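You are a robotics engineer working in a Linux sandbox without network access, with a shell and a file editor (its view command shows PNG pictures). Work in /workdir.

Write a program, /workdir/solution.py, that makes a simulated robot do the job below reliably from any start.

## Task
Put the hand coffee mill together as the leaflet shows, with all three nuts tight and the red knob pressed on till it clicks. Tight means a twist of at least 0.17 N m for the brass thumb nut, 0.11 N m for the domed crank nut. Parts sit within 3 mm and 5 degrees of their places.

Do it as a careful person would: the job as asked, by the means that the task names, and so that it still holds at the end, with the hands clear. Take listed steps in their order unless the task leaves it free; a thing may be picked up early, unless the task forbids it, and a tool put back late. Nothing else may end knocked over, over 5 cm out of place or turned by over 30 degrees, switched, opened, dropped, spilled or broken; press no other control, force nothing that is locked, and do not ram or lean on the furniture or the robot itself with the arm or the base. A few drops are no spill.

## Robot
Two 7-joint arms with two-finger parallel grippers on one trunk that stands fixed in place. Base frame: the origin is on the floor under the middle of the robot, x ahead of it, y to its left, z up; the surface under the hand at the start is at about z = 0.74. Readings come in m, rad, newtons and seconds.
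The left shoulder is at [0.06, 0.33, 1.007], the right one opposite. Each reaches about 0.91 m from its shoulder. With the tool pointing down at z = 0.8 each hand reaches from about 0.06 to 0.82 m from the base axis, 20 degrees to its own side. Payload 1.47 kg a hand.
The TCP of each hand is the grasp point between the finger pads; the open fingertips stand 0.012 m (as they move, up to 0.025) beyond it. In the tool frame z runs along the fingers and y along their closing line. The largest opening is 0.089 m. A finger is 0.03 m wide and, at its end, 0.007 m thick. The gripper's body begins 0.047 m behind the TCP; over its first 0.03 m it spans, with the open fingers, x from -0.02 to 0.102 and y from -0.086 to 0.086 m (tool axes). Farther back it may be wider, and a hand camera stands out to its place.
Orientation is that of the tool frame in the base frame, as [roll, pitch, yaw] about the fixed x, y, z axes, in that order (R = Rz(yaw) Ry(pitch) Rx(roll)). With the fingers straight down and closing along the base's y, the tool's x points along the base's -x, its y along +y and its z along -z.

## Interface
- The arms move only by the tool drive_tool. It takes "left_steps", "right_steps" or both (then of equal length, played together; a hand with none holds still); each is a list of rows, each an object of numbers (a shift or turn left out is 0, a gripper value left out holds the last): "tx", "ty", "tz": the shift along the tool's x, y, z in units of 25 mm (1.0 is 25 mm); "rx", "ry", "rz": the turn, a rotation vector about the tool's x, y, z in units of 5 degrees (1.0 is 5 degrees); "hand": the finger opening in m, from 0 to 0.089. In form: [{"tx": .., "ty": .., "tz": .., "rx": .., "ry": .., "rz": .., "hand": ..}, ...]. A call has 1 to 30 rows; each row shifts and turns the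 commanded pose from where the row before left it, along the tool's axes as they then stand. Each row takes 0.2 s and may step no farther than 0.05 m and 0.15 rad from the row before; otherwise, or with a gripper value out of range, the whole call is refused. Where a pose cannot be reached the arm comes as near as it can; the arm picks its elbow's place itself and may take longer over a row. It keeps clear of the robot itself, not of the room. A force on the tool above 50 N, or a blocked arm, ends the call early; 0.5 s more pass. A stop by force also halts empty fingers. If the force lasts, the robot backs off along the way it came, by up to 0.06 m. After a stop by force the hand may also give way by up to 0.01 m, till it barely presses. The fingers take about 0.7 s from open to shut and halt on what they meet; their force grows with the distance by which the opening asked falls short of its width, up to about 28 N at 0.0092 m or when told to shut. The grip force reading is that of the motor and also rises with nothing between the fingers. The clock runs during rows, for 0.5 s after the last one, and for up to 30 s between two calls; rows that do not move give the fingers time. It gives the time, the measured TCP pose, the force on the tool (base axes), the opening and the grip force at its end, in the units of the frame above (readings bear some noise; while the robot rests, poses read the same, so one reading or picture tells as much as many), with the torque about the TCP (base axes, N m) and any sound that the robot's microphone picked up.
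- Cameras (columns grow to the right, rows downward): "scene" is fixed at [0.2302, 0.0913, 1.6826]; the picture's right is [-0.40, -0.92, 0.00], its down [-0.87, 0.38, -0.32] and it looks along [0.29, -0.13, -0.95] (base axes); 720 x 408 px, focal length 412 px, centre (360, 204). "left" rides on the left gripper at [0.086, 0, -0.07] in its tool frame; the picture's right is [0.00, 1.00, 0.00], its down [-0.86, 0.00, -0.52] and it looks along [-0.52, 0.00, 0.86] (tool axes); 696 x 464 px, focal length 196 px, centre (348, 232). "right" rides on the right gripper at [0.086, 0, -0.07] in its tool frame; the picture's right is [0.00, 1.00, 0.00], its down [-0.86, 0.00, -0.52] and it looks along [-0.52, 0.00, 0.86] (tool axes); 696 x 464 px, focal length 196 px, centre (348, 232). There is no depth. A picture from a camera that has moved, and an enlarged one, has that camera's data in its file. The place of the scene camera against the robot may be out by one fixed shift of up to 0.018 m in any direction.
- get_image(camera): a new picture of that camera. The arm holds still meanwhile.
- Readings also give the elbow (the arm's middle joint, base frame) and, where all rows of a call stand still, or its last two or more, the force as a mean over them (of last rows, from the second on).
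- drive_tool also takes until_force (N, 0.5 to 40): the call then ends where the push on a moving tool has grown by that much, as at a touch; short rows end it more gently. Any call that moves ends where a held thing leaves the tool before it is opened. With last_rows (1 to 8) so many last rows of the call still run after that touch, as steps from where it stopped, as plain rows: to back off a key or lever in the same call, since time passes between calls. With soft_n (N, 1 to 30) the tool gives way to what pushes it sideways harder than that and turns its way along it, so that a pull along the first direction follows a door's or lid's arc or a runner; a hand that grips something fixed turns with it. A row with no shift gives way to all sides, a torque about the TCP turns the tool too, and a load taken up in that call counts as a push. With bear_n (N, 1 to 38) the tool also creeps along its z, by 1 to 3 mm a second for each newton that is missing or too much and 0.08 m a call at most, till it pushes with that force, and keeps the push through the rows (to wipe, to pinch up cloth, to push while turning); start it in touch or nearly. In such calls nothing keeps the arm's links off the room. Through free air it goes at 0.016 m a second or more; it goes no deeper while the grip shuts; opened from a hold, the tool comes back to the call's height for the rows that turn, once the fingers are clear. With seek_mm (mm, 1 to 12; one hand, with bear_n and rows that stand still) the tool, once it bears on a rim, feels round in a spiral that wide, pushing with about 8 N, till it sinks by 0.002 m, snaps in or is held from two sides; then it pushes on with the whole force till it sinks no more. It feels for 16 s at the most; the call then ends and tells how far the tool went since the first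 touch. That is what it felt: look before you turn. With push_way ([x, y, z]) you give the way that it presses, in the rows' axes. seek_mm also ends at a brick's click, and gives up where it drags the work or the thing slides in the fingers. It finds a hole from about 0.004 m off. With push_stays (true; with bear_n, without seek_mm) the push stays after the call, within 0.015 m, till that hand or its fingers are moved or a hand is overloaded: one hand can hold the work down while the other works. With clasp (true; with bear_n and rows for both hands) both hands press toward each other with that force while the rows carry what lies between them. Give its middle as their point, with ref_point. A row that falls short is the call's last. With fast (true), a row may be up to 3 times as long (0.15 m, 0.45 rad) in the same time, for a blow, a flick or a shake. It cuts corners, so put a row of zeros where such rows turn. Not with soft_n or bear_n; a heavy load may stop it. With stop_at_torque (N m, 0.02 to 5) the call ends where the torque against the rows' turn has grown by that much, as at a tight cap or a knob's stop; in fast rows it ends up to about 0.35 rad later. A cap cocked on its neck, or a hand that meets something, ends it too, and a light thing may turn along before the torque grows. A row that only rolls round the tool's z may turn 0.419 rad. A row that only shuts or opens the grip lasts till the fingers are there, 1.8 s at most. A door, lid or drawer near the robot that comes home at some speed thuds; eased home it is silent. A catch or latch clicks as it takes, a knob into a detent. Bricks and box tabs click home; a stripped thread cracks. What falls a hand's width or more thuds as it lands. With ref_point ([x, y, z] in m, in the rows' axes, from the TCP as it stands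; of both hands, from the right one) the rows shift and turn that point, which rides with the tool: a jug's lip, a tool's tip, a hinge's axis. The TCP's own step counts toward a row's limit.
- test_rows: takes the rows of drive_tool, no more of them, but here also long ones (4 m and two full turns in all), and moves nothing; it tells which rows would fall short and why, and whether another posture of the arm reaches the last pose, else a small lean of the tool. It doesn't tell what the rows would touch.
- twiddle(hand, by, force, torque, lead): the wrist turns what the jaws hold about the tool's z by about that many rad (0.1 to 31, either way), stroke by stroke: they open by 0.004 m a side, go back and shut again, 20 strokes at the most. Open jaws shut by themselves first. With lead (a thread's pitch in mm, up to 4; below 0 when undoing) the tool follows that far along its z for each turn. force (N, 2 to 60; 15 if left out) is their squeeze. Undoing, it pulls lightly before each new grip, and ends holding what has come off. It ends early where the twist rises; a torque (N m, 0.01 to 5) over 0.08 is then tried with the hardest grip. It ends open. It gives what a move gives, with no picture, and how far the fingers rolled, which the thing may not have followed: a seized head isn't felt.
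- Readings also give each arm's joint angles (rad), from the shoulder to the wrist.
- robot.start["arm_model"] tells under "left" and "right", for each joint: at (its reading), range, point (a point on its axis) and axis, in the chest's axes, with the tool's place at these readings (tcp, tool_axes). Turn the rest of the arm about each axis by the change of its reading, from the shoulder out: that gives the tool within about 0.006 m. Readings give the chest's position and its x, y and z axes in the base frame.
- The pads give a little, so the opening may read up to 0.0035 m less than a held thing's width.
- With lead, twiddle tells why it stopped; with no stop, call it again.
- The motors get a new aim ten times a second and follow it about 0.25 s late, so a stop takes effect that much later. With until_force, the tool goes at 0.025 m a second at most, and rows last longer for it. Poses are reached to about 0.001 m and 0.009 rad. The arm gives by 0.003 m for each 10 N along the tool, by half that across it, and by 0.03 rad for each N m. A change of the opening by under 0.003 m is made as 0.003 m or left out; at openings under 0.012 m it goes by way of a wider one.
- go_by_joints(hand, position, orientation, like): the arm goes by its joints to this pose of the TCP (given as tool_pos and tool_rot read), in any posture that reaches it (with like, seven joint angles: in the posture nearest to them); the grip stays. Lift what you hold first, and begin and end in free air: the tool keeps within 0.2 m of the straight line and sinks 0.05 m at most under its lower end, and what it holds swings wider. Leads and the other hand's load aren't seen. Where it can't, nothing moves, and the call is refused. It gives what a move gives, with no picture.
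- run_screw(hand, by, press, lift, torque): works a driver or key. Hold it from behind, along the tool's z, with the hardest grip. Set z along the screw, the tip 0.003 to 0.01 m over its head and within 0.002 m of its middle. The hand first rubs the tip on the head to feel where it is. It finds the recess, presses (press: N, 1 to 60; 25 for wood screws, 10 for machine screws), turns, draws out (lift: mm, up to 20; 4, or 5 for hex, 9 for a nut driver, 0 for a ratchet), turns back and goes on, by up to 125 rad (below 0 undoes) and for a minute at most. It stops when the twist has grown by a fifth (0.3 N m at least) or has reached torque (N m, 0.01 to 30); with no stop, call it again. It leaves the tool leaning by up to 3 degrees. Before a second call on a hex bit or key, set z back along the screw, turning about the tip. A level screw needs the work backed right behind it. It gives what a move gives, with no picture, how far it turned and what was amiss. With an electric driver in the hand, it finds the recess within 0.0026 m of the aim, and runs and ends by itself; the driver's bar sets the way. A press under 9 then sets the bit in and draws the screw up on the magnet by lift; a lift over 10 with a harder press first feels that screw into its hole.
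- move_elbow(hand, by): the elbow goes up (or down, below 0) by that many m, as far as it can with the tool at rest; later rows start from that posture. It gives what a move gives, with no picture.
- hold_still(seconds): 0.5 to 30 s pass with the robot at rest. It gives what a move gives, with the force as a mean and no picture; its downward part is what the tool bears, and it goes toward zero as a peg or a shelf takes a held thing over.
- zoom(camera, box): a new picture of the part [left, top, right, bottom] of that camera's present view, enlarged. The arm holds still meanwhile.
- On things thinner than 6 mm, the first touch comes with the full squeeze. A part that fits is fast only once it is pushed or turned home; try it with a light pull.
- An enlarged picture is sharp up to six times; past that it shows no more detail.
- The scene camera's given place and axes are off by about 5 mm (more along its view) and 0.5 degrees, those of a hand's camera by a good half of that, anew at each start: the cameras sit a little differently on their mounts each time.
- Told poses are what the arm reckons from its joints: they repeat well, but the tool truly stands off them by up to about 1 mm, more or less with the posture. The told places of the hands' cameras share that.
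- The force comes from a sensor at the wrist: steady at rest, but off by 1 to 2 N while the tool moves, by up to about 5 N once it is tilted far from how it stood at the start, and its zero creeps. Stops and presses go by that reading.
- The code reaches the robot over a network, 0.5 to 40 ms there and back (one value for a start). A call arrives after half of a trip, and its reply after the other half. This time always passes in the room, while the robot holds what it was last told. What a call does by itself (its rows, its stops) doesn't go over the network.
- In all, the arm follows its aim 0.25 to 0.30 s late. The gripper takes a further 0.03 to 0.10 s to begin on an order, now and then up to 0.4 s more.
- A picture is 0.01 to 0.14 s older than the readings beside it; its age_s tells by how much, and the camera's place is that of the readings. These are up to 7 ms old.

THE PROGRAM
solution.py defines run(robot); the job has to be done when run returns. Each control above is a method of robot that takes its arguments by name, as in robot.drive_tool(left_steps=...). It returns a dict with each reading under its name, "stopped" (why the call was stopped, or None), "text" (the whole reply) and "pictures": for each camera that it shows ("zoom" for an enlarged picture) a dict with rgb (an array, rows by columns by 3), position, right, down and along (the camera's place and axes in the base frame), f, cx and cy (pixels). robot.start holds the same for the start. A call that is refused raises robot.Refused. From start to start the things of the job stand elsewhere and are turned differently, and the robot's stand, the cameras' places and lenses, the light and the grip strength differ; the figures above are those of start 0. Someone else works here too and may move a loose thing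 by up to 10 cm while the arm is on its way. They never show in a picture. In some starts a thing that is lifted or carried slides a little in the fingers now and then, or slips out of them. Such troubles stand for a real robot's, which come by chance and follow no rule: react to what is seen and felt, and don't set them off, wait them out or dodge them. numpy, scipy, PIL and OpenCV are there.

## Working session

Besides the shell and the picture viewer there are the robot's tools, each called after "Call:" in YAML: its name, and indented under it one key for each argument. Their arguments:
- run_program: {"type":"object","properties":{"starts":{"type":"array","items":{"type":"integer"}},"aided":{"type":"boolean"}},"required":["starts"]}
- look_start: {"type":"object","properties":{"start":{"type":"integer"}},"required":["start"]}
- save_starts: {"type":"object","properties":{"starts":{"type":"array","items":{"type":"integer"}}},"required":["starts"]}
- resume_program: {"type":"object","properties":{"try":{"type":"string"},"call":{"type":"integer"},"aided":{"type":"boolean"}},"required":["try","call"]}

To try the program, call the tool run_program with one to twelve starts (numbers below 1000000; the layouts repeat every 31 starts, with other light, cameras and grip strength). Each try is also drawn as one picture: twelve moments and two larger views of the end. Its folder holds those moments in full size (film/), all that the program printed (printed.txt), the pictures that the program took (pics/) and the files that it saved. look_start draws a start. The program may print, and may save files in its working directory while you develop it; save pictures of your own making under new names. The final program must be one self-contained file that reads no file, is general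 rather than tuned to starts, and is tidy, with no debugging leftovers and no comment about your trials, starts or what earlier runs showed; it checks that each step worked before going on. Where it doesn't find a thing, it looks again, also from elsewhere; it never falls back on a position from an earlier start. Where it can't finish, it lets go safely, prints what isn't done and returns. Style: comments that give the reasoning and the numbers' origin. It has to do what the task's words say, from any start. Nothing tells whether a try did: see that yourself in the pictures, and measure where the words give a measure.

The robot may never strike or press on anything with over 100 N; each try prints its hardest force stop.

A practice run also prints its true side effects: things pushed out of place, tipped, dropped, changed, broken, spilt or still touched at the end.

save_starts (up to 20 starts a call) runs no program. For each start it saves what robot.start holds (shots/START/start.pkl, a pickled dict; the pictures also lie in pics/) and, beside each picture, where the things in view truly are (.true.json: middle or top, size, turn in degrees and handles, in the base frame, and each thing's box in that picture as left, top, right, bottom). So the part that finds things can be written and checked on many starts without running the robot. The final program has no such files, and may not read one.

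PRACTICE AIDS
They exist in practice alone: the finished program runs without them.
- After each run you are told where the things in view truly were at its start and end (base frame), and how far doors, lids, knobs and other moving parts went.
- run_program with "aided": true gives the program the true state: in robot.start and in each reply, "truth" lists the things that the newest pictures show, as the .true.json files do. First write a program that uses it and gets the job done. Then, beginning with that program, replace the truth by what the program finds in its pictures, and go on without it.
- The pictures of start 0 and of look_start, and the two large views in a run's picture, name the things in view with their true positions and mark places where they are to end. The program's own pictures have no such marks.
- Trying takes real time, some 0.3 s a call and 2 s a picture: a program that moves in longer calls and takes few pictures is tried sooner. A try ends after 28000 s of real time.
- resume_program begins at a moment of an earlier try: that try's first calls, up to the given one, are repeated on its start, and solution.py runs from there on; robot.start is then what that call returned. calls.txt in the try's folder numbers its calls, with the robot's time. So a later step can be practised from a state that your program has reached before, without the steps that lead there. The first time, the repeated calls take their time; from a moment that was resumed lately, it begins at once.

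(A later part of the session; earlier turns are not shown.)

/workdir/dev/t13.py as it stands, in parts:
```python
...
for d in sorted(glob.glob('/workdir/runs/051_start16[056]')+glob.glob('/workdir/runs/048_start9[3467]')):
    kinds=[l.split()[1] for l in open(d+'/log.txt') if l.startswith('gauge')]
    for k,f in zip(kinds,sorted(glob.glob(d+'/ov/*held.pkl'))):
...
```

```bash
cd /workdir/dev; cat p8_job.py
```

```text
# ---------------------------------------------------------------- the job

CRANK_YAW = deg(-90)               # the leaflet shows the crank toward the right
PIN = np.array([CRANK_LENGTH, 0, 10])      # where the knob sits on the crank


class Job(Bench):
    """The steps of the leaflet. Each may be called again after a trouble, and then goes on where it was."""

    def enter_drawer(self):
        """Leads the drawer into its slot by its front."""
        part, out = self.part(drawer), -self.mill.R[:, 0]
        x, y, z = self.mill.inward(part.pose.outward([TRAY, 0, 0]))
        if x > -HALF_BOX and abs(y) < 6 and abs(z - PLATE) < 6 and not part.lying:      # it was let go in the slot
            return
        for other in self.loose():
            if other is not part and DRAWER_WAY.at(self.mill).distance(other.pose.outward(other.kind.skin)).min() < 0:
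                self.set_aside(other)
        # The fingers stay 24 mm clear of the box; 74 mm further out the tray's end is clear of it too.
        # The slot leaves 1.5 mm in height, and the touch on the plate tips the tray's end up a little.
        seat = Pose([-HALF_BOX - 24, 0, PLATE + 1.5], spin([0, 0.012, 0]))
        arm = self.fetch(part, [self.mill @ seat], 74 * out + 5 * UP)
        self.travel(arm, self.mill @ seat @ arm.held.inverse() + 74 * out + 90 * UP)
        self.gauge(arm)
        self.locate(arm.look(self.mill.outward([-60, 0, 90]), 95))
        before = self.mill @ seat @ arm.held.inverse() + 74 * out
        arm.move(before + 70 * UP)
        arm.move(before + 8 * UP, step=5, until_force=4)
        arm.move(before - 12 * UP, step=1.2, until_force=2)       # the plate tells the height
        rise = arm.tool.p[2] - before.p[2] + 0.5
        log("plate", rise, arm.force - arm.idle_force)  # DEV
        if not arm.stopped or abs(rise) > 8:
            raise Trouble("the drawer did not come down on the plate")
        arm.drive([before + rise * UP, before + rise * UP - 3 * out])
        self.insert(arm, self.mill @ seat + rise * UP, 74 * out, slack=32)
        arm.move(arm.aim - 4 * UP, step=1, until_force=2)
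        self.release(arm, 45 * out)

    def push_drawer(self):
        """Pushes the drawer's front, 8 mm thick, against the box, with the fingers astride its knob."""
        part, out, R = self.part(drawer), -self.mill.R[:, 0], attitude(self.mill.yaw, deg(30))
        corner = R @ [15.5, 0, tip_reach(34) + 1]                 # the fingers' foremost edge
        home = Pose(self.mill.outward([-HALF_BOX - 8, 0, PLATE + 22]) - corner, R)
        gap = -HALF_BOX - self.mill.inward(part.pose.p)[0]
        arm, start, q = self.best([home + (gap + 32) * out], 34, HOVER * UP, part)
        if np.linalg.norm(arm.aim.p - start.p) > 50 or np.abs(arm.aim.R - R).max() > 0.5:
            self.travel(arm, start + HOVER * UP, q)
        arm.grip(34)
        arm.move(start, step=5, until_force=4)
        for force in (2.5, 4.5):
            arm.move(home - 6 * out, step=2, until_force=force)
            front = arm.tool.p + corner
            if (arm.tool.p - home.p) @ out < 1:
                break
        arm.move(arm.aim + 20 * out)
        arm.move(arm.aim + 90 * UP)
        self.locate(arm.look(self.mill.outward([-20, 0, 70]), 85))
        gap = -HALF_BOX - 8 - self.mill.inward(front)[0]
        log("drawer", self.mill.inward(front))  # DEV
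        if gap > 1.5:
            part.pose = self.mill @ Pose([-HALF_BOX - gap, 0, PLATE])
            raise Trouble("the drawer is not home")
        self.settle(part, Pose([-HALF_BOX, 0, PLATE]))

    def sits(self, part, seat):
        """Whether the part is known to be on this seat; one that slips may drop right onto it."""
        gap, folds = (self.mill @ seat).inverse() @ part.pose, part.kind.folds
        if not part.lost and np.linalg.norm(gap.p) < 2.8 and gap.tilt < deg(5) and abs(wrap(gap.yaw, 2 * np.pi / folds)) < deg(8):
            self.settle(part, self.mill.inverse() @ part.pose if folds == 1 else seat)
        return bool(part.seat)

    def put(self, part, seat, depth):
        """Lowers a part onto its seat (in the mill's frame); it meets the mill `depth` above that."""
        if part.seat or self.sits(part, seat):
            return
        kind, rise = part.kind, depth + 9
        arm = self.fetch(part, kind.alike(self.mill @ seat), rise * UP)
        goal, q = self.choose(arm, kind.alike(self.mill @ seat), rise * UP)
        seat, tool = self.mill.inverse() @ goal, goal @ arm.held.inverse()
        # From a little way back, the camera sees both part and seat, so its errors cancel.
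        back = grip_frame(tool, goal)[:, 0] * -(arm.grasp.width / 2 + 25)
        self.travel(arm, tool + (rise + 8) * UP - back, q)
        self.gauge(arm)
        view = arm.look((arm.tool @ arm.held).p + back / 2, 55)
        view.screens = [solid.at(arm.tool @ arm.held) for solid in kind.hull]
        self.locate(view)
        goal = self.mill @ seat
        arm.move(goal @ arm.held.inverse() + rise * UP)
        try:
            arm.move(goal @ arm.held.inverse() + (depth + 3) * UP, step=4, until_force=5)
            self.insert(arm, goal, rise * UP, slack=min(depth / 3, 4.5))       # it may have slid in the fingers
        finally:
            if part.lost:                  # it slipped right above its seat, so the search begins there
                part.pose = goal
        self.release(arm, (rise + 10) * UP)
        view = arm.look(goal.outward(kind.middle), kind.radius + 20)
        # The crank may turn with the spindle, and droops on it.
        pose, support = fit([view], kind.shape, turn_search(view, kind.shape, goal, 0.3) if kind is crank else goal,
                            [2, 2, 2, 0, 0.04 * (kind is crank), 0.02], frame=goal.R)
        log("after", kind.name, pose.p - goal.p, "sup %.2f" % support); show("after", view, (kind.shape, pose))  # DEV
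        if support < SURE:
            part.pose, part.lost = goal, True
            raise Trouble(f"the {kind.name} is not on its seat")
        self.settle(part, seat)

    def screw(self, part, low, torque, rub):
        """Turns a nut down until its underside is at `low` (mill's frame) and it bears the torque.

        Beside the hopper the wrist can turn only part of a circle. So between gripped strokes, which
        feel for the torque, the open fingers spin the nut: each in turn rubs along its side,
        with the hand shifted by `rub`.
        """
        kind, seat, seen = part.kind, self.mill.outward(low) + 2 * UP, [part.pose]
        opening = kind.grasps[0].opening
        arm, hold, bearings, q = self.stroke(part, seat)
        at = lambda bearing: Pose(seat, yawed(bearing)) @ hold

        def centre():
            """Follows the nut, as the mill creeps under the strokes."""
            view = arm.look(seen[-1].outward(kind.middle), 25)
            pose, support = fit([view], kind.shape, seen[-1], [2, 2, 2, 0, 0, 0], search=6)
            log("nut", self.mill.inward(pose.p), "sup %.2f" % support); show("nut", view, (kind.shape, pose))  # DEV
            if support > SURE:
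                seen.append(pose)
                seat[:2] = pose.p[:2]

        self.travel(arm, at(bearings[0]) + 25 * UP, q)
        arm.grip(opening)
        centre()
        arm.move(at(bearings[0]), step=4, until_force=5)
        ahead, aside = heading(bearings[0]), heading(bearings[0] + np.pi / 2)
        cycle = [(3, 1), (-5, 1), (-13, 1), (-13, 0), (-13, -1), (-5, -1), (3, -1), (11, -1), (11, 0), (11, 1)]
        # The arm follows a good row late, so even a short stroke is cut into ten rows or more.
        bearings, stops = np.linspace(bearings[0], bearings[-1], max(len(bearings), 10)), []
        for _ in range(30):
            arm.drive([at(bearing) for bearing in bearings], hand=0, stop_at_torque=torque)
            stops.append("torque grew" in (arm.stopped or ""))
            reached = np.argmin([np.linalg.norm(at(bearing).R - arm.aim.R) for bearing in bearings])
            arm.grip(30)
            arm.drive([at(bearing) for bearing in bearings[reached::-1]])
            centre()
            if sum(stops[-4:]) == 3:       # a single stop may come from a knock
                break
            if not any(stops[-2:]):
                arm.drive([at(bearings[0]) + 11 * ahead + rub * k * aside for k in (0, 1)])
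                arm.drive([at(bearings[0]) + a * ahead + rub * k * aside for a, k in cycle * 3])
                arm.drive([at(bearings[0]) + a * ahead for a in (11, 0)])
        arm.grip(opening)
        arm.move(arm.aim + 40 * UP, step=10)
        # A camera overhead tells a height to about 3 mm; a nut that jams at once stays 6 to 9 mm up.
        if sum(stops[-4:]) < 3 or min(pose.p[2] for pose in seen) > BENCH + low[2] + 4.5:
            raise Trouble(f"the {kind.name} does not get tight")
        self.settle(part, Pose(low))
        self.move_mill(self.mill + (seat - part.pose.p) * [1, 1, 0])

    def fit_thumb_nut(self, number):
        # The nut rests on the stud's thread 6 mm above the hopper's ear.
        part, low = self.part(thumb_nut, number), STUDS[number] + (LID + EAR - 1) * UP
        self.put(part, Pose(low + 6 * UP), 7)
        self.screw(part, low, 0.24, 4.5)          # 0.17 N m and a margin for the sensor

    def overlook(self, height):
        """Brings a camera above the spindle, as little above `height` as it can."""
        for extra in (0, 50, 100):
            arm = self.vantage(self.mill.outward((height + extra) * UP))
            if arm:
                return arm
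        raise Trouble("no camera gets above the spindle")

    def hexagon_yaw(self):
        """How the spindle's hexagon is turned against the mill, as seen from straight above."""
        arm, top = self.overlook(SPINDLE_TIP + 125), self.mill.outward(HEXAGON_TOP * UP)
        view, corners = arm.look(top, 15), [6 * heading(k * np.pi / 3) for k in range(7)]
        poses = [Pose(top, yawed(yaw)) for yaw in deg(np.arange(0, 60, 3))]
        scores, poses = zip(*slide_search(view, [Lines(*zip(corners, corners[1:]))], poses, np.eye(3)[:2], 4)[:-1])
        # The match has a broad peak, so its mean is taken.
        yaw = np.angle(np.exp([6j * pose.yaw for pose in poses]) @ np.square(scores - np.min(scores))) / 6
        log("hexagon", np.degrees(yaw), poses[0].p - top, np.array(scores)[::3]); show("hex", view, ([Lines(*zip(corners, corners[1:]))], Pose(poses[0].p, yawed(yaw))))  # DEV
        return yaw - self.mill.yaw

    def fit_crank(self):
        # It goes on a little short of its place; turning the domed nut takes it on to there.
        yaw = CRANK_YAW + deg(8) + (self.hexagon_yaw() - CRANK_YAW - deg(8)) % deg(60)
        self.put(self.part(crank), Pose([0, 0, CRANK_SEAT], yawed(yaw)), 25)

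    def crank_yaw(self):
        """Measures the mill and which way its crank points."""
        arm, part = self.overlook(380), self.part(crank)
        view = arm.look(self.mill.outward(150 * UP), 105)
        self.locate(view)
        shape = CRANK_ARM
        if self.part(knob).seat:
            shape = shape + [Moved(piece, Pose(PIN)) for piece in KNOB]
        poses = [self.mill @ Pose([0, 0, CRANK_SEAT], yawed(yaw)) for yaw in deg(np.arange(0, 360, 2))]
        pose, support = fit([view], shape, slide_search(view, shape, poses, np.eye(3)[:2], 2)[0][1], [1, 1, 0, 0, 0, 0.03])
        log("crank at", np.degrees(pose.yaw - self.mill.yaw), self.mill.inward(pose.p), "sup %.2f" % support); show("crank", view, (shape, pose))  # DEV
        if support < SURE:
            raise Trouble("the crank is not to be seen")
        self.settle(part, self.mill.inverse() @ pose)
        if self.part(knob).seat:
            self.settle(self.part(knob), part.seat @ Pose(PIN))
        return part.seat.yaw

    def block_crank(self):
        """Sets the shut fingers of one hand where the crank's end is to stop, so that the spindle cannot turn."""
        place = self.mill @ Pose([0, 0, CRANK_SEAT], yawed(CRANK_YAW))
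        point, way = place.outward([CRANK_LENGTH, -9.55, 3.5]), -70 * place.R[:, 1]
        poses = [Pose(point - 26 * R[:, 2], R) for R in
                 (attitude(self.mill.yaw + deg(bearing), deg(lean)) for lean in (80, 70) for bearing in (10, 0, 20))]
        arm, pose, q = self.best(poses, 0, way, self.part(crank), arms=self.arms[1:], extra=0.5 * np.arange(6))
        self.travel(arm, pose + way, q)
        arm.grip(0)
        arm.move(pose, step=4, until_force=4)
        self.helper, self.busy = arm, None

    def relieve_helper(self):
        if self.busy:
            self.park(self.busy)
        arm, self.busy, self.helper = self.helper, self.helper, None
        arm.move(arm.aim - 70 * arm.aim.R[:, 2] * [1, 1, 0], step=10)

    def fit_domed_nut(self):
        part, low = self.part(domed_nut), (CRANK_SEAT + 10.5) * UP
        self.put(part, Pose(low + 9 * UP), 6)
        self.block_crank()
        self.screw(part, low, 0.18, 7)            # 0.11 N m and a margin; the spindle has play
        self.settle(self.part(crank), Pose([0, 0, CRANK_SEAT], yawed(CRANK_YAW)))
        self.relieve_helper()

    def place_knob(self):
        """Sets the knob on the crank's pin, where it rests about 3 mm above its seat."""
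        part, lever = self.part(knob), self.part(crank)
        self.crank_yaw()
        if not part.lost and np.linalg.norm(part.pose.p - lever.pose.outward(PIN)) < 6:      # it slipped onto the pin
            return self.settle(part, lever.seat @ Pose(PIN))
        goals = knob.alike(lever.pose @ Pose(PIN))
        arm = self.fetch(part, goals, 35 * UP)
        goal, q = self.choose(arm, goals, 35 * UP)
        self.travel(arm, goal @ arm.held.inverse() + 35 * UP, q)
        self.gauge(arm)
        view = arm.look(goal.p + 35 * UP, 45)
        view.screens = [solid.at(arm.tool @ arm.held) for solid in knob.hull]
        pose, support = fit([view], CRANK_ARM, lever.pose, [2, 2, 0, 0, 0, 0], search=3)
        log("pin", pose.p - lever.pose.p, "sup %.2f" % support); show("pin", view, (CRANK_ARM, pose))  # DEV
        if support > SURE:                 # the fingers may hide the pin; then the look from above serves
            goal = goal + (pose.p - lever.pose.p)
        arm.move(goal @ arm.held.inverse() + 30 * UP)
        try:
            arm.move(goal @ arm.held.inverse() + 20 * UP, step=4, until_force=4)
            self.insert(arm, goal, 35 * UP, slack=5)
        finally:
            if part.lost:
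                part.pose = goal
        self.release(arm, 50 * UP)
        self.settle(part, self.mill.inverse() @ goal)

    def press_knob(self):
        """The knob slides in the grip before it clicks, so the shut fingers press on its top."""
        part = self.part(knob)
        if not part.seat:
            self.place_knob()
        top = part.pose.outward(knob.top * UP)
        poses = [fingertip(top, bearing, deg(25)) for bearing in deg(np.arange(-60, 61, 15))]     # a leaning hand reaches farther
        arm, tool, q = self.best(poses, 0, 40 * UP, part)
        self.travel(arm, tool + 40 * UP, q)
        arm.grip(WIDE_OPEN)
        view = arm.look(part.middle, 30)
        pose, support = fit([view], KNOB, Pose(part.pose.p + 3 * UP), [3, 3, 1, 0.03, 0.03, 0], search=6)
        log("knob", pose.p - part.pose.p, "sup %.2f colour %.2f" % (support, likeness(view, knob, pose))); show("knob", view, (KNOB, pose))  # DEV
        if support < SURE or likeness(view, knob, pose) < 0.1:
            part.seat, part.lost = None, True
            raise Trouble("the knob is not on its pin")
        tool = tool + (pose.outward(knob.top * UP) - top) * [1, 1, 0]
        arm.grip(0)
        arm.move(tool + 40 * UP)
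        arm.move(tool + 8 * UP, step=5, until_force=4)
        arm.move(tool - 8 * UP, step=2, until_force=3)
        for force in (8, 12, 15, 18, 21, 24, 27, 30):             # no harder than it takes, as the mill could tip
            arm.drive([arm.aim] * 8, bear_n=force, push_way=(-UP @ arm.aim.R).tolist())
            clicked = "heard: snap" in arm.text
            if clicked:
                break
        arm.move(arm.aim + 40 * UP, step=4)
        if not clicked:
            raise Trouble("the knob did not click")

    def set_crank(self):
        """Turns the crank by its knob to where the leaflet shows it."""
        part, grasp = self.part(knob), knob.grasps[0]
        for _ in range(4):
            turn = wrap(CRANK_YAW - self.crank_yaw())
            if abs(turn) < deg(2):
                return
            holds = [pose @ grasp.hold(0, deg(30)) + 10 * UP for pose in knob.alike(part.pose)]
            arm, tool, q = self.best(holds, grasp.opening, 40 * UP, part)
            self.travel(arm, tool + 40 * UP, q)
            arm.grip(grasp.opening)
            arm.move(tool, step=4, until_force=4)
            arm.grip(0)
            arm.move(tool.turned(np.clip(turn, -0.3, 0.3) * UP, self.mill.p), step=2, until_force=4)
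            arm.grip(grasp.opening)
            arm.move(arm.aim + 40 * UP, step=10)
        raise Trouble("the crank does not stay at its place")

    def clear_hands(self):
        """Lifts the working hand off the work, takes the helping hand away and puts down what is held."""
        arm = self.busy
        if arm:
            if not arm.load and 4 < arm.width < 80:
                arm.grip(arm.width + 6)
            if arm.tool.p[2] < BENCH + 270:
                arm.move(arm.aim + HOVER * UP, step=5, until_force=10)
        if self.helper:
            self.relieve_helper()
        for arm in (arm for arm in self.arms if arm.load):
            # The place that it came from suits this hold in any case, but the spindle would have to find its rest.
            self.set_down(arm, self.spots(arm.load) + [arm.load.pose] * (arm.load.kind is not spindle))

    def recover(self):
        """After a trouble, finds the mill and all lost parts anew."""
        self.clear_hands()
        if self.parts:
            self.find_mill(self.busy or self.arms[1])
            self.search_all()

    def steps(self):
        put = lambda kind, z, depth, yaw=0: lambda: self.put(self.part(kind), Pose([0, 0, z], yawed(yaw)), depth)
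        return [("find the mill and its parts", self.survey),
                ("lead the drawer into its slot", self.enter_drawer),
                ("push the drawer home", self.push_drawer),
                ("put the ring burr in", put(ring, LID - POCKET_DEPTH, 13)),
                ("stand the spindle in", put(spindle, SPINDLE_FOOT, 41)),
                ("put the hopper on", put(hopper, LID, 99, deg(-45))),
                ("tighten the first thumb nut", lambda: self.fit_thumb_nut(0)),
                ("tighten the second thumb nut", lambda: self.fit_thumb_nut(1)),
                ("put the bush on", put(bush, 126, 58)),
                ("put the cover on", put(cover, 135, 49)),
                ("put the collar on", put(collar, 149, 35)),
                ("put the crank on", self.fit_crank),
                ("tighten the domed nut", self.fit_domed_nut),
                ("press the knob on", self.press_knob),
                ("turn the crank to its place", self.set_crank)]


def run(robot):
    job = Job(robot)
    job, first = begin(robot)  # DEV
    steps = job.steps()
    steps = steps[first:]  # DEV
    troubles = 0
    while steps and troubles < 7:
        name, step = steps[0]
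        try:
            if troubles:
                job.recover()
            save(job, len(job.steps()) - len(steps))  # DEV
            step()
            steps, troubles = steps[1:], 0
        except Exception as trouble:       # whatever went wrong, the way on is to look anew
            print(f"{name}: {trouble}")
            log("TROUBLE", name, trouble, "" if isinstance(trouble, Trouble) else "CRASH " + __import__("traceback").format_exc())  # DEV
            troubles += 1
    try:
        if steps:
            job.clear_hands()
        if job.busy:
            job.park(job.busy)
    except Exception as trouble:
        print(f"clearing the hands: {trouble}")
    print("not done: " + "; ".join(name for name, _ in steps) if steps else "the mill is put together")
```

```bash
cd /workdir/dev; cat p4_room.py; cat p3_parts.py
```

```text
# ---------------------------------------------------------------- room for the hands

class Solid:
    """Room to keep out of: a box between two corners, or the upright cylinder that fills it."""

    def __init__(self, low, high, rounded=False, frame=Pose([0, 0, 0])):
        self.half, self.pose = np.subtract(high, low) / 2, frame @ Pose(np.add(high, low) / 2)
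        self.rounded = rounded

    def at(self, frame):
        return Solid(-self.half, self.half, self.rounded, frame @ self.pose)

    def distance(self, points):
        d = np.abs(self.pose.inward(points))
        if self.rounded:
            d = np.stack([np.hypot(d[..., 0], d[..., 1]), d[..., 2]], -1) - self.half[1:]
        else:
            d = d - self.half
        return np.linalg.norm(d.clip(0), axis=-1) + d.max(-1).clip(None, 0)

    def holds(self, points):
        return self.distance(points) < 1

    def skin(self, spacing=10):
        """Points all over the surface."""
        ticks = [np.linspace(-h, h, int(2 * h / spacing) + 2) for h in self.half]
        points = np.stack(np.meshgrid(*ticks), -1).reshape(-1, 3)
        points = points[(np.abs(points) > self.half - 1e-6).any(1)]
        if self.rounded:
            points[:, :2] = unit(points[:, :2]) * np.abs(points[:, :2]).max(1, keepdims=True)
        return self.pose.outward(points)


def post(radius, top, x=0.0, y=0.0, foot=0.0):
    return Solid((x - radius, y - radius, foot), (x + radius, y + radius, top), rounded=True)


# The fittings of the workplace, in the mill's frame.
LEAFLETS = Pose([122, 0, 0], spin([0, deg(31), 0]))       # they lean back from a line behind the mill
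FITTINGS = [*[Solid((0, a, 0), (170, b, 310), frame=LEAFLETS) for a, b in ((-800, -319), (-191, 226), (312, 760))],
            post(76, 24, -135, -360),                                                   # tower stand
            *[post(8, 235, x, y) for x, y in ((-77, -360), (-163, -311), (-163, -410))],    # and its rods
            post(36, 14, 17, -367), *[post(24, 14, x, y) for x, y in ((66, -367), (-7, -326), (-7, -408))],
            Solid((-400, -800, 0), (110, -450, 180)),                                   # its loose parts
            *[post(23, 13, x, 284) for x in (-171, -95, -19)], post(28, 10, 65, 279),   # valve handwheels, seal
            Solid((-230, 330, 0), (110, 760, 65))]                                      # valve manifold
MILL_HULL = [Solid((-94, -76, 0), (74, 76, PLATE)), Solid((-63, -63, 0), (63, 63, LID)),
             *[post(3, STUD_TOP, x, y) for x, y, _ in STUDS]]


def hand_solids(width):
    """The hand with its camera, in the tool frame."""
    return [Solid(*block) for block in hand_blocks(width)] + [Solid((31, -25, -100), (103, 25, -47))]


def hand_points(width):
    """Points on the hand, and the margin that each needs: least at the tips, which are known best."""
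    points = np.vstack([solid.skin() for solid in hand_solids(width)])
    return points, np.interp(points[:, 2], [-90, -47, 5], [8, 3, 0])


LINK = 52.0                        # radius of balls that enclose the arm's links


def link_points(arm, q):
    """Middles of such balls from the shoulder to the hand, for rows of joint angles.

    The forearm runs along the fifth joint's axis and widens to the wrist; the link after it is bent square.
    """
    p, R, joints, axes = arm.forward(q)
    wrist, back, across = joints[:, 5], arm.sign * axes[:, 4], 38 * axes[:, 5]
    root, fork, bend = wrist + 280 * back, wrist + 150 * back, p - 257 * R[:, :, 2]
    links = [(joints[:, 1], joints[:, 2]), (joints[:, 3], root), (root, fork), (fork, wrist + across),
             (fork, wrist - across), (wrist, bend), (bend, p - 175 * R[:, :, 2])]
    return np.concatenate([np.linspace(a, b, 5, axis=1) for a, b in links], 1)


def clearance(arm, q, width, solids, load=None):
    """How far the arm, its hand and its load (points in the tool frame) stay from the solids.

    The bench counts only where it is touched, since the fingertips work just above it.
    """
    p, R, _, _ = arm.forward(q)
    points, margins = hand_points(width)
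    if load is not None:
        points, margins = np.vstack([points, load]), np.r_[margins, np.zeros(len(load))]
    hand, links = points @ R.transpose(0, 2, 1) + p[:, None], link_points(arm, q)
    low = np.minimum((hand[..., 2] - margins).min(1), links[..., 2].min(1) - LINK) - BENCH
    room = np.where(low < -0.5, low, 40.0)
    for solid in solids:
        room = np.minimum(room, solid.distance(links).min(1) - LINK)
        near = solid.distance(p - 50 * R[:, :, 2]) < 170
        if near.any():
            room[near] = np.minimum(room[near], (solid.distance(hand[near]) - margins).min(1))
    return room


def rate(arm, poses, width, solids, way, least=1.0):
    """The cost (infinite where it cannot be done) and the joint angles of working at each tool pose.

    The tool comes in a straight line from the pose shifted by `way`, and needs `least` room all along.
    """
    q, merit = arm.postures(poses)
    q_out, merit_out = arm.solve([pose + way for pose in poses], q, rounds=16)
    merit = np.minimum(merit, merit_out)
    room = np.where(merit > 0.03, 40.0, -np.inf)
    for share in (0, 0.15, 0.4, 1):
        left = room > least
        if left.any():
            room[left] = np.minimum(room[left], clearance(arm, (q + share * (q_out - q))[left], width, solids))
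    # Little room and a posture near a singular one both count against a pose.
    cost = 12 / room.clip(1, 25) - 3 * room.clip(-9, 0) + 0.1 / merit.clip(0.03, 0.09) + 0.15 * np.abs(q[:, 4]) + 0.1 * np.abs(q[:, 6])
    return np.where(room > least, cost, np.inf), q_out


# ---------------------------------------------------------------- kinds of parts and how they are held

class Grasp:
    """A way to hold a part, in the part's frame.

    The fingers close to `width` on the upright line through `spot`, which runs `bite` = (across, back)
    from the pad's tip. The tips reach down to the height `floor`, or from below up to `roof`.
    `bearings` are the directions that the tool may have (degrees).
    """

    def __init__(self, width, floor, roof, spot=(0, 0), bite=(-5, 5), bearings=(0,)):
        self.width, self.floor, self.roof, self.bite, self.bearings = width, floor, roof, bite, deg(bearings)
        self.opening, self.pivot = width + 10, np.array([*spot, floor + 6])

    def hold(self, bearing, lean, from_below=False):
        """The tool's pose in the part's frame."""
        R, tip = attitude(bearing, lean), tip_reach(self.width)
        corners = [(R @ [x, 0, tip + 1])[2] for x in (-15.5, 15.5)]
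        across = np.copysign(self.bite[0], self.bite[0] * np.sin(2 * lean))
        p = self.pivot - R @ [across, 0, tip - self.bite[1]]
        p[2] = self.roof - max(corners) if from_below else self.floor - min(corners)
        return Pose(p, R)


class Kind:
    """A kind of part: its shape, its colour, the room that it takes, and its grasps, of which the first fits it.

    `folds` is the number of turned positions that look and serve alike. It may come to rest
    tipped about its y by one of `tilts`, or about its x by one of `rolls` (degrees).
    """

    def __init__(self, name, shape, tint, hull, *grasps, folds=48, tilts=(0, 25, 63, 90, 155, 179.9), rolls=()):
        self.name, self.shape, self.tint, self.hull, self.grasps, self.folds = name, shape, tint, hull, grasps, folds
        self.skin = np.vstack([solid.skin() for solid in hull])
        low, high = self.skin.min(0), self.skin.max(0)
        self.middle, self.top = (low + high) / 2, high[2]
        self.radius = np.linalg.norm(self.skin - self.middle, axis=1).max()
        points = np.random.default_rng(0).uniform(low, high, (5000, 3))
        self.flesh = points[np.any([piece.holds(points) for piece in shape], 0)][:200]     # where its colour shows
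        self.stances = [self.resting(spin(deg(turn))) for turn in [(0, -tilt, 0) for tilt in tilts] + [(roll, 0, 0) for roll in rolls]]

    def resting(self, R):
        """The pose with these axes that touches the bench, with the middle above the origin."""
        return Pose([*-(R @ self.middle)[:2], BENCH - (self.skin @ R[2]).min()], R)

    def alike(self, pose):
        """The poses that look the same. A lying part has only one that keeps the closing line level."""
        folds = self.folds if abs(pose.R[2, 2]) > 0.85 else 1
        return [pose @ Pose([0, 0, 0], yawed(2 * np.pi * k / folds)) for k in range(folds)]


# Tints are taken against the mill's wooden lid, which cancels the light's and the camera's cast.
WOOD, BRASS, RED, BLUE = (0, 0, 0), (-0.07, 0.6, 0), (0.72, -0.3, -0.1), (-0.7, -0.83, 0.1)
WHITE, STEEL, IRON, PALE_WOOD = (-0.32, -0.32, 0.9), (-0.31, -0.25, 0.35), (-0.31, -0.35, -0.3), (-0.12, -0.05, 0.5)

# Floors: 1.5 clears the bench; ring and bush sink into their seats by 12 and 8.5; the spindle is
# held by its shaft, and the hopper above the studs that come up through its ears.
drawer = Kind("drawer", DRAWER, WOOD,
              [Solid((0, -28, 0), (TRAY, 28, 33)), Solid((-8, -33, 0), (0, 33, 38)), Solid((-24, -8, 11), (-8, 8, 28))],
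              Grasp(65, 6, 28, (-4, 0), (0, 12), (0, 180)), Grasp(56, 10, 23, (52, 0), (0, 12), (0, 180)),
              folds=1, tilts=(0, 8, 90, 179.9), rolls=(90, -90))
ring = Kind("ring burr", RING, STEEL, [post(22, 24)], Grasp(44, 13.5, 18), tilts=(0, 25, 90, 155, 179.9))
spindle = Kind("spindle", SPINDLE, STEEL, [post(14, 42), post(6, 128)],
               Grasp(12, 58, 100, bite=(3, 8)), Grasp(28.4, 1.5, 20), tilts=(0, 95))
hopper = Kind("hopper", HOPPER, BLUE, [post(30, 50), Solid((-81, -10, 0), (81, 10, EAR))],
              Grasp(59.6, 27, 26, bite=(0, 6), bearings=range(0, 180, 15)), folds=2, tilts=(0, 179.9), rolls=(90,))
thumb_nut = Kind("thumb nut", THUMB_NUT, BRASS, [post(8, 9), post(12.1, 19, foot=8)], Grasp(24.2, 4, 17.5))
bush = Kind("bush", BUSH, WHITE, [post(8, 9), post(12, 23, foot=8)], Grasp(24, 10, 21.5))
cover = Kind("cover", COVER, WOOD, [post(30, 11)], Grasp(60, 1.5, 9.5), tilts=(0, 25, 55, 90))
collar = Kind("collar", COLLAR, BRASS, [post(16, 10)], Grasp(31.6, 1.5, 8.5), tilts=(0, 25, 55, 90))
crank = Kind("crank", CRANK_HUB + CRANK_ARM, IRON,
             [post(12.4, 10), Solid((0, -6, 0), (CRANK_LENGTH, 6, 10)), post(9.6, 10, CRANK_LENGTH), post(3, 27, CRANK_LENGTH)],
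             Grasp(24.8, 1.5, 9.5, bearings=(-30, -15, 0, 15, 30, 150, 165, 180, 195, 210)),
             Grasp(12, 1.5, 14, (42, 0), (0, 5), (0, 180)), Grasp(19.1, 1.5, 14, (CRANK_LENGTH, 0), bearings=(0, 180)),
             folds=1, tilts=(0, -168), rolls=(90, -90))
domed_nut = Kind("domed nut", DOMED_NUT, BRASS, [post(9, 5), post(12.1, 23, foot=5)], Grasp(24.2, 3, 21.5))
knob = Kind("knob", KNOB, RED, [post(14, 38)], Grasp(28, 12, 36.5, bite=(0, 8)), tilts=(90, 0, 179.9))     # it is laid out on its side
rest = Kind("spindle's rest", REST, PALE_WOOD, [post(30, 12), post(22, 26)])


class Part:
    """A thing on the bench. If it is `lost`, its pose only tells where to begin looking for it."""

    def __init__(self, kind, pose, lost=False):
        self.kind, self.pose, self.lost = kind, pose, lost
        self.seat = None           # its pose in the mill's frame, once it is fitted

    @property
    def middle(self):
        return self.pose.outward(self.kind.middle)

    @property
    def lying(self):
        return self.pose.tilt > 0.55

    def holds(self, grasp, lean):
        """Tool poses in the part's frame for taking it as it stands or lies."""
        bearings, holds = grasp.bearings, []
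        if not self.lying:
            return [grasp.hold(bearing, lean) for bearing in bearings]
        if self.pose.tilt < 2.6:           # on its side: the closing line must be level, and the fingers point down
            x, y, _ = -np.sign(lean) * self.pose.R[2]
            bearings = [np.arctan2(y, x)] if self.kind.folds > 1 else [b for b in bearings if heading(b) @ unit([x, y, 0]) > 0.96]
        ground = max(BENCH, self.pose.outward(self.kind.skin)[:, 2].min())
        for bearing in bearings:
            tool = self.pose @ grasp.hold(bearing, lean, from_below=self.pose.tilt > 2.6)
            low = tool.outward([[x, 0, tip_reach(grasp.width) + 1] for x in (-15.5, 15.5)])[:, 2].min()
            holds.append(self.pose.inverse() @ (tool + max(ground + 1.5 - low, 0) * UP))
        hand = hand_points(grasp.opening)[0]
        return [hold for hold in holds if min(solid.distance(hold.outward(hand)).min() for solid in self.kind.hull) > 1]

    def solids(self):
        return [] if self.lost else [solid.at(self.pose) for solid in self.kind.hull]


# ---------------------------------------------------------------- the mill and its parts
# Each shape has its origin at the middle of its underside, standing as it is fitted. The mill's
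# frame is on the bench under the middle of its pocket, x away from the robot.

PLATE, LID, HALF_BOX = 11.5, 85.0, 63.0      # top of the iron plate, top and half width of the box
POCKET_DEPTH, SPINDLE_FOOT = 12.0, 56.0
CRANK_SEAT, HEXAGON_TOP, SPINDLE_TIP = 159.5, 170.0, 184.0
STUDS = np.array([[-49.1, 49.1, 0], [49.1, -49.1, 0]])
STUD_TOP, EAR, EAR_SPAN = 103.0, 6.5, 69.45
CRANK_LENGTH = 80.0


def stud(at):
    return Turned([(0, LID), (3, LID), (2.8, STUD_TOP - 2), (2.05, STUD_TOP), (0, STUD_TOP)], [3], [1], at)


def square(half, z, cut=4):
    a = half - cut
    return [((s * half, -a, z), (s * half, a, z)) for s in (1, -1)] + [((-a, s * half, z), (a, s * half, z)) for s in (1, -1)]


BOX = [Lines(*square(HALF_BOX, LID - 0.5)), Block((-63, -63, 0), (63, 63, 54)),
       Turned([(22.55, LID - 0.5), (22.55, LID - 12), (17.5, LID - 12), (17.5, 54), (60, 54), (60, LID - 0.5)], [0]),
       *map(stud, STUDS)]
RING = [Turned([(15.55, 0), (21.95, 0), (21.95, 23.4), (21.4, 24), (17.9, 24)], [0, 2, 4])]
SPINDLE = [Turned([(0, 0), (14.2, 0), (14.2, 18), (7, 42), (6.05, 42), (6.05, 103), (5.4, 103), (5.4, 114), (3.8, 114),
                   (3.8, 125), (3, 128), (0, 128)], [2, 3, 5, 10], [2, 4, 8])]
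REST = [Turned([(0, 0), (30, 0), (30, 12), (22, 12), (22, 26), (15, 26), (15, 12), (0, 12)], [2, 4, 5])]
HOPPER = [Turned([(23, 0), (29.85, 0), (29.85, 49.5), (26.35, 50)], [2, 3], [1]),
          Turned([(8.42, 40), (12.45, 40), (12.45, 49.7), (8.42, 49.7)], [2, 3]),
          Lines(*[((s * 32, t * 10.1, EAR), (s * 68, t * 10.1, EAR)) for s in (1, -1) for t in (1, -1)]),
          *[Turned([(4, 0), (10.1, 0), (10.1, EAR), (4, EAR)], [3], at=(s * EAR_SPAN, 0, 0)) for s in (1, -1)]]
THUMB_NUT = [Turned([(3.3, 0), (7.8, 0), (7.8, 8.3), (12.2, 8.3), (12.1, 18.3), (11.5, 18.9), (3.3, 18.9)], [3, 4, 6], [3])]
BORE = [Turned([(0, 18), (3.3, 18), (3.3, 18.9), (0, 18.9)], [2])]       # the mouth of the thumb nut's thread
BUSH = [Turned([(6.35, 0), (8, 0), (8, 8.5), (12, 8.5), (12, 22), (11, 23), (6.35, 23)], [3, 4, 6], [3])]
COVER = [Turned([(12.6, 1.5), (13.5, 0), (29.85, 0), (29.85, 10), (29, 11), (13.5, 11), (12.6, 10)], [0, 3, 6], [2])]
COLLAR = [Turned([(6.25, 0), (15.55, 0), (15.55, 9.7), (7.3, 10), (6.25, 9.2)], [0, 1, 2, 3])]
DOMED_NUT = [Turned([(4.3, 0), (8.9, 0), (8.9, 4.9), (11.8, 4.9), (12.25, 17.5), (7.3, 22.7), (0, 22.7), (0, 14), (4.3, 14)],
                    [3, 4, 5], [3])]
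KNOB = [Turned([(3, 0), (9, 0), (9, 17), (14, 22), (14, 33), (9, 38), (0, 38), (0, 16), (3, 16)],
               [1, 3, 4, 5], [1, 2, 3, 4])]
# The crank's origin is under its hexagonal hole; its x runs toward the knob's pin.
HEXAGON = [6.45 * heading(k * np.pi / 3) + 10 * UP for k in range(7)]
CRANK_HUB = [Turned([(5.6, 0), (12.45, 0), (12.45, 10), (5.6, 10)], [1, 2]), Lines(*zip(HEXAGON, HEXAGON[1:]))]
CRANK_ARM = [Turned([(0, 0), (9.55, 0), (9.55, 10), (3, 10), (3, 26), (2, 27), (0, 27)], [1, 2, 5], [3], (CRANK_LENGTH, 0, 0)),
             Block((9, -6, 3), (CRANK_LENGTH, 6, 10.3)),
             Lines(*[((13, s * 6, 10), (CRANK_LENGTH - 9, s * 6, 10)) for s in (1, -1)])]
# The drawer's origin is where tray and front meet; its x runs the way that it slides in.
TRAY = 88.0
DRAWER = [Block((-8, -32.4, 0), (0, 32.4, 38)), Block((0, -28, 0), (TRAY, 28, 5)),
          *[Block((x, -28, 0), (x + 4, 28, 33)) for x in (0, TRAY - 4)],
          *[Block((0, y, 0), (TRAY, y + 4, 33)) for y in (-28, 24)],
          Lines(*[((4, s * y, z), (TRAY - 3, s * y, z)) for s in (1, -1) for y, z in ((28, 32.8), (24, 32.8), (24, 5), (28, 0))],
                *[((x, -24, z), (x, 24, z)) for x, z in ((TRAY, 32.8), (TRAY - 4, 32.8), (TRAY - 4, 5), (TRAY, 0))],
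                *[((x, -31, z), (x, 31, z)) for x, z in ((0, 38), (-8, 38), (-8, 0))],
                *[((-8, s * 32.4, z), (0, s * 32.4, z)) for s in (1, -1) for z in (0, 38)])]
```

```bash
cd /workdir; grep -H '^gauge spindle' runs/0{4,5}*_start*/log.txt | sed 's/runs\///; s/\/log.txt//' | cut -c1-170 | tail -70
```

```text
041_start38:gauge spindle [-0.37 -0.06 -0.8 ] [-0.47  5.64 -0.  ] sup [0.64 0.64 0.57 0.62] 
041_start40:gauge spindle [-1.33  0.25  1.39] [ 3.79  7.79 -0.  ] sup [0.53 0.52 0.43 0.31] 
041_start40:gauge spindle [ 0.03  0.34 -0.65] [4.77 5.95 0.01] sup [0.63 0.65 0.56 0.56] 
041_start46:gauge spindle [-0.68  0.33 -0.1 ] [ 2.72 -3.02  0.01] sup [0.54 0.55 0.44 0.42] 
041_start46:gauge spindle [-0.33  0.23 -1.  ] [0.86 7.94 0.  ] sup [0.65 0.65 0.64 0.61] 
043_start62:gauge spindle [-0.05 -0.05 -0.04] [-0.    0.19 -0.  ] sup [0.62 0.62 0.49 0.39] 
043_start63:gauge spindle [ 0.42 -0.02  0.35] [-0.  -4.7 -0. ] sup [0.6  0.6  0.44 0.46] 
043_start64:gauge spindle [-0.08  0.01  0.62] [-0.  -0.1  0. ] sup [0.65 0.68 0.51 0.49] 
043_start65:gauge spindle [-1.16 -0.12  0.62] [ 0.    8.71 -0.  ] sup [0.47 0.44 0.41 0.36] 
043_start66:gauge spindle [-1.48 -0.1   0.12] [ 0.   13.98 -0.  ] sup [0.54 0.54 0.41 0.41] 
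043_start68:gauge spindle [-1.42 -0.09  0.17] [-0.   13.52 -0.  ] sup [0.55 0.55 0.42 0.37] 
043_start70:gauge spindle [-0.84 -0.01  0.24] [-0.    6.26 -0.  ] sup [0.54 0.56 0.43 0.44] 
043_start72:gauge spindle [-1.33  0.15  0.37] [-0.    9.26  0.  ] sup [0.48 0.54 0.42 0.43] 
046_start100:gauge spindle [-0.55  0.04  0.73] [-0.  1.  0.] sup [0.47 0.51 0.41 0.38] 
046_start100:gauge spindle [-0.98 -0.02  0.22] [-0.    6.85  0.  ] sup [0.5  0.54 0.48 0.47] 
046_start102:gauge spindle [-1.13  0.13  0.29] [-0.   11.58  0.  ] sup [0.64 0.56 0.4  0.48] 
046_start102:gauge spindle [ 0.04 -0.08 -0.07] [-0.   -0.07 -0.  ] sup [0.65 0.68 0.54 0.44] 
046_start108:gauge spindle [-1.7   0.09  0.05] [-0.   16.79  0.  ] sup [0.63 0.59 0.41 0.43] 
046_start108:gauge spindle [ 0.01 -0.01  0.07] [ 0.   -0.47 -0.  ] sup [0.63 0.61 0.5  0.47] 
046_start93:gauge spindle [-2.07  0.13  0.56] [-0.   14.55  0.  ] sup [0.5  0.49 0.39 0.31] 
046_start93:gauge spindle [0.16 0.01 0.42] [ 0.   -3.64 -0.  ] sup [0.5  0.36 0.5  0.52] 
046_start97:gauge spindle [-1.9  -0.05  0.41] [-0.  14.4  0. ] sup [0.6  0.53 0.38 0.37] 
046_start97:gauge spindle [ 0.19 -0.02  0.34] [-0.   -3.01  0.  ] sup [0.55 0.55 0.46 0.49] 
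046_start98:gauge spindle [-0.32 -0.21  0.76] [ 0.  -1.6  0. ] sup [0.51 0.54 0.4  0.34] 
046_start98:gauge spindle [-1.08 -0.03  0.22] [ 0.    7.71 -0.  ] sup [0.53 0.52 0.48 0.5 ] 
048_start102:gauge spindle [-1.42  0.04 -0.21] [-0.   15.07  0.  ] sup [0.63 0.58 0.53 0.46] 
048_start102:gauge spindle [ 0.23 -0.09 -0.27] [-0.  -0.8 -0. ] sup [0.64 0.65 0.51 0.59] 
048_start104:gauge spindle [-1.36 -0.08  0.84] [ 0.   12.33 -0.  ] sup [0.54 0.53 0.39 0.39] 
048_start104:gauge spindle [-0.07  0.01 -0.45] [-0.    3.93  0.  ] sup [0.58 0.56 0.41 0.39] 
048_start108:gauge spindle [-1.2  -0.01  0.44] [0.   7.91 0.  ] sup [0.59 0.64 0.43 0.39] 
048_start108:gauge spindle [-0.04 -0.03  0.29] [ 0.   -0.88 -0.  ] sup [0.65 0.65 0.5  0.49] 
048_start93:gauge spindle [-1.53  0.12  0.36] [-0.    8.78  0.  ] sup [0.45 0.46 0.37 0.36] 
048_start93:gauge spindle [-0.29  0.04 -2.02] [ 0.   -3.16  0.  ] sup [0.42 0.54 0.53 0.49] SLID
048_start94:gauge spindle [-0.67 -0.07  0.14] [ 0.    5.71 -0.  ] sup [0.62 0.62 0.39 0.34] 
048_start94:gauge spindle [-0.19 -0.05  0.14] [ 0.    0.93 -0.  ] sup [0.59 0.57 0.45 0.39] 
048_start95:gauge spindle [-1.53  0.17 -0.04] [-0.   10.93  0.  ] sup [0.57 0.59 0.43 0.46] 
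048_start95:gauge spindle [ 1.05 -0.13  0.31] [ -0.   -10.46  -0.  ] sup [0.61 0.46 0.58 0.54] 
048_start95:gauge spindle [-1.38 -0.13 -0.01] [ 0.   6.1 -0. ] sup [0.55 0.56 0.5  0.38] 
048_start95:gauge spindle [ 0.17 -0.   -0.19] [ 0.   -0.29  0.  ] sup [0.63 0.63 0.44 0.43] 
048_start96:gauge spindle [-0.67  0.07  0.14] [-0.    8.29  0.  ] sup [0.59 0.54 0.35 0.42] 
048_start96:gauge spindle [-0.77 -0.   -0.28] [ 0.    7.21 -0.  ] sup [0.61 0.62 0.58 0.44] 
048_start97:gauge spindle [-1.24  0.06  0.54] [-0.   10.04  0.  ] sup [0.47 0.48 0.44 0.38] 
048_start97:gauge spindle [-0.26  0.07  0.17] [-0.    1.28  0.  ] sup [0.55 0.55 0.39 0.44] 
049_start104:gauge spindle [-1.09 -0.09  0.53] [ 0.    7.62 -0.  ] sup [0.52 0.55 0.4  0.37] 
049_start104:gauge spindle [-0.64  0.   -0.19] [ 0.    5.48 -0.  ] sup [0.62 0.58 0.5  0.46] 
049_start127:gauge spindle [-1.02  0.07  0.36] [-0.    7.99  0.  ] sup [0.57 0.52 0.42 0.35] 
049_start127:gauge spindle [ 2.44 -0.05  0.61] [ 0.   -9.82  0.  ] sup [0.76 0.78 0.69 0.75] 
049_start127:gauge spindle [ 0.63 -0.02  0.09] [-0.   -6.24 -0.  ] sup [0.67 0.63 0.67 0.68] 
049_start127:gauge spindle [-0.49  0.06  0.14] [-0.   -1.02 -0.  ] sup [0.64 0.64 0.46 0.32] 
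049_start127:gauge spindle [-1.01 -0.12  0.85] [ 0.    4.51 -0.  ] sup [0.63 0.64 0.38 0.46] 
051_start155:gauge spindle [-0.08 -0.06  0.55] [ 0.   -2.04  0.  ] sup [0.61 0.59 0.46 0.41] 
051_start155:gauge spindle [-0.98  0.    0.06] [0.   7.58 0.  ] sup [0.61 0.61 0.49 0.4 ] 
051_start158:gauge spindle [ 0.2  -0.13  0.75] [ 0.   -0.79  0.  ] sup [0.57 0.59 0.4  0.43] 
051_start158:gauge spindle [0.17 0.13 0.05] [-0.    1.24 -0.  ] sup [0.33 0.33 0.29 0.31] 
051_start158:gauge spindle [-16.11  -0.01  -0.66] [  0.   170.93  -0.  ] sup [0.33 0.41 0.54 0.39] SLID
051_start158:gauge spindle [-12.97  -0.3   -1.02] [  0.   178.43  -0.  ] sup [0.25 0.36 0.38 0.35] SLID
051_start160:gauge spindle [ 0.11 -0.03  0.2 ] [ 0.   -2.92  0.  ] sup [0.62 0.64 0.51 0.37] 
051_start160:gauge spindle [-0.75 -0.03 -0.36] [ 0.   7.4 -0. ] sup [0.56 0.5  0.51 0.44] 
051_start162:gauge spindle [-0.5  -0.01  0.15] [ 0.    4.46 -0.  ] sup [0.41 0.37 0.35 0.29] 
051_start162:gauge spindle [-0.94  0.05  0.05] [ 0.    7.03 -0.  ] sup [0.5  0.5  0.42 0.32] 
051_start164:gauge spindle [-0.7   0.13  0.42] [-0.    3.61 -0.  ] sup [0.6  0.54 0.49 0.47] 
051_start164:gauge spindle [-1.   -0.07 -0.11] [ 0.   8.3 -0. ] sup [0.56 0.56 0.41 0.44] 
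051_start165:gauge spindle [-1.48  0.04 -5.82] [ -0.   -78.39  -0.  ] sup [0.27 0.47 0.39 0.47] SLID
051_start165:gauge spindle [-4.2   0.05 -6.78] [ 0.  -1.5  0. ] sup [0.26 0.37 0.29 0.29] SLID
051_start165:gauge spindle [0.62 0.01 4.69] [ 0.   84.75 -0.  ] sup [0.29 0.47 0.4  0.46] SLID
051_start165:gauge spindle [1.27 0.08 0.12] [-0.   -7.93 -0.  ] sup [0.39 0.4  0.43 0.3 ] 
051_start165:gauge spindle [-0.82 -0.12 -0.27] [ 0.    7.95 -0.  ] sup [0.5  0.5  0.29 0.26] 
051_start165:gauge spindle [ 0.09 -0.1   0.53] [ 0.   -2.53  0.  ] sup [0.54 0.54 0.4  0.48] 
051_start166:gauge spindle [-0.73  0.03  0.89] [ 0.   -0.02 -0.  ] sup [0.51 0.52 0.36 0.42] 
051_start166:gauge spindle [-1.08 -0.12  0.14] [ 0.    8.21 -0.  ] sup [0.57 0.56 0.42 0.52] 
```

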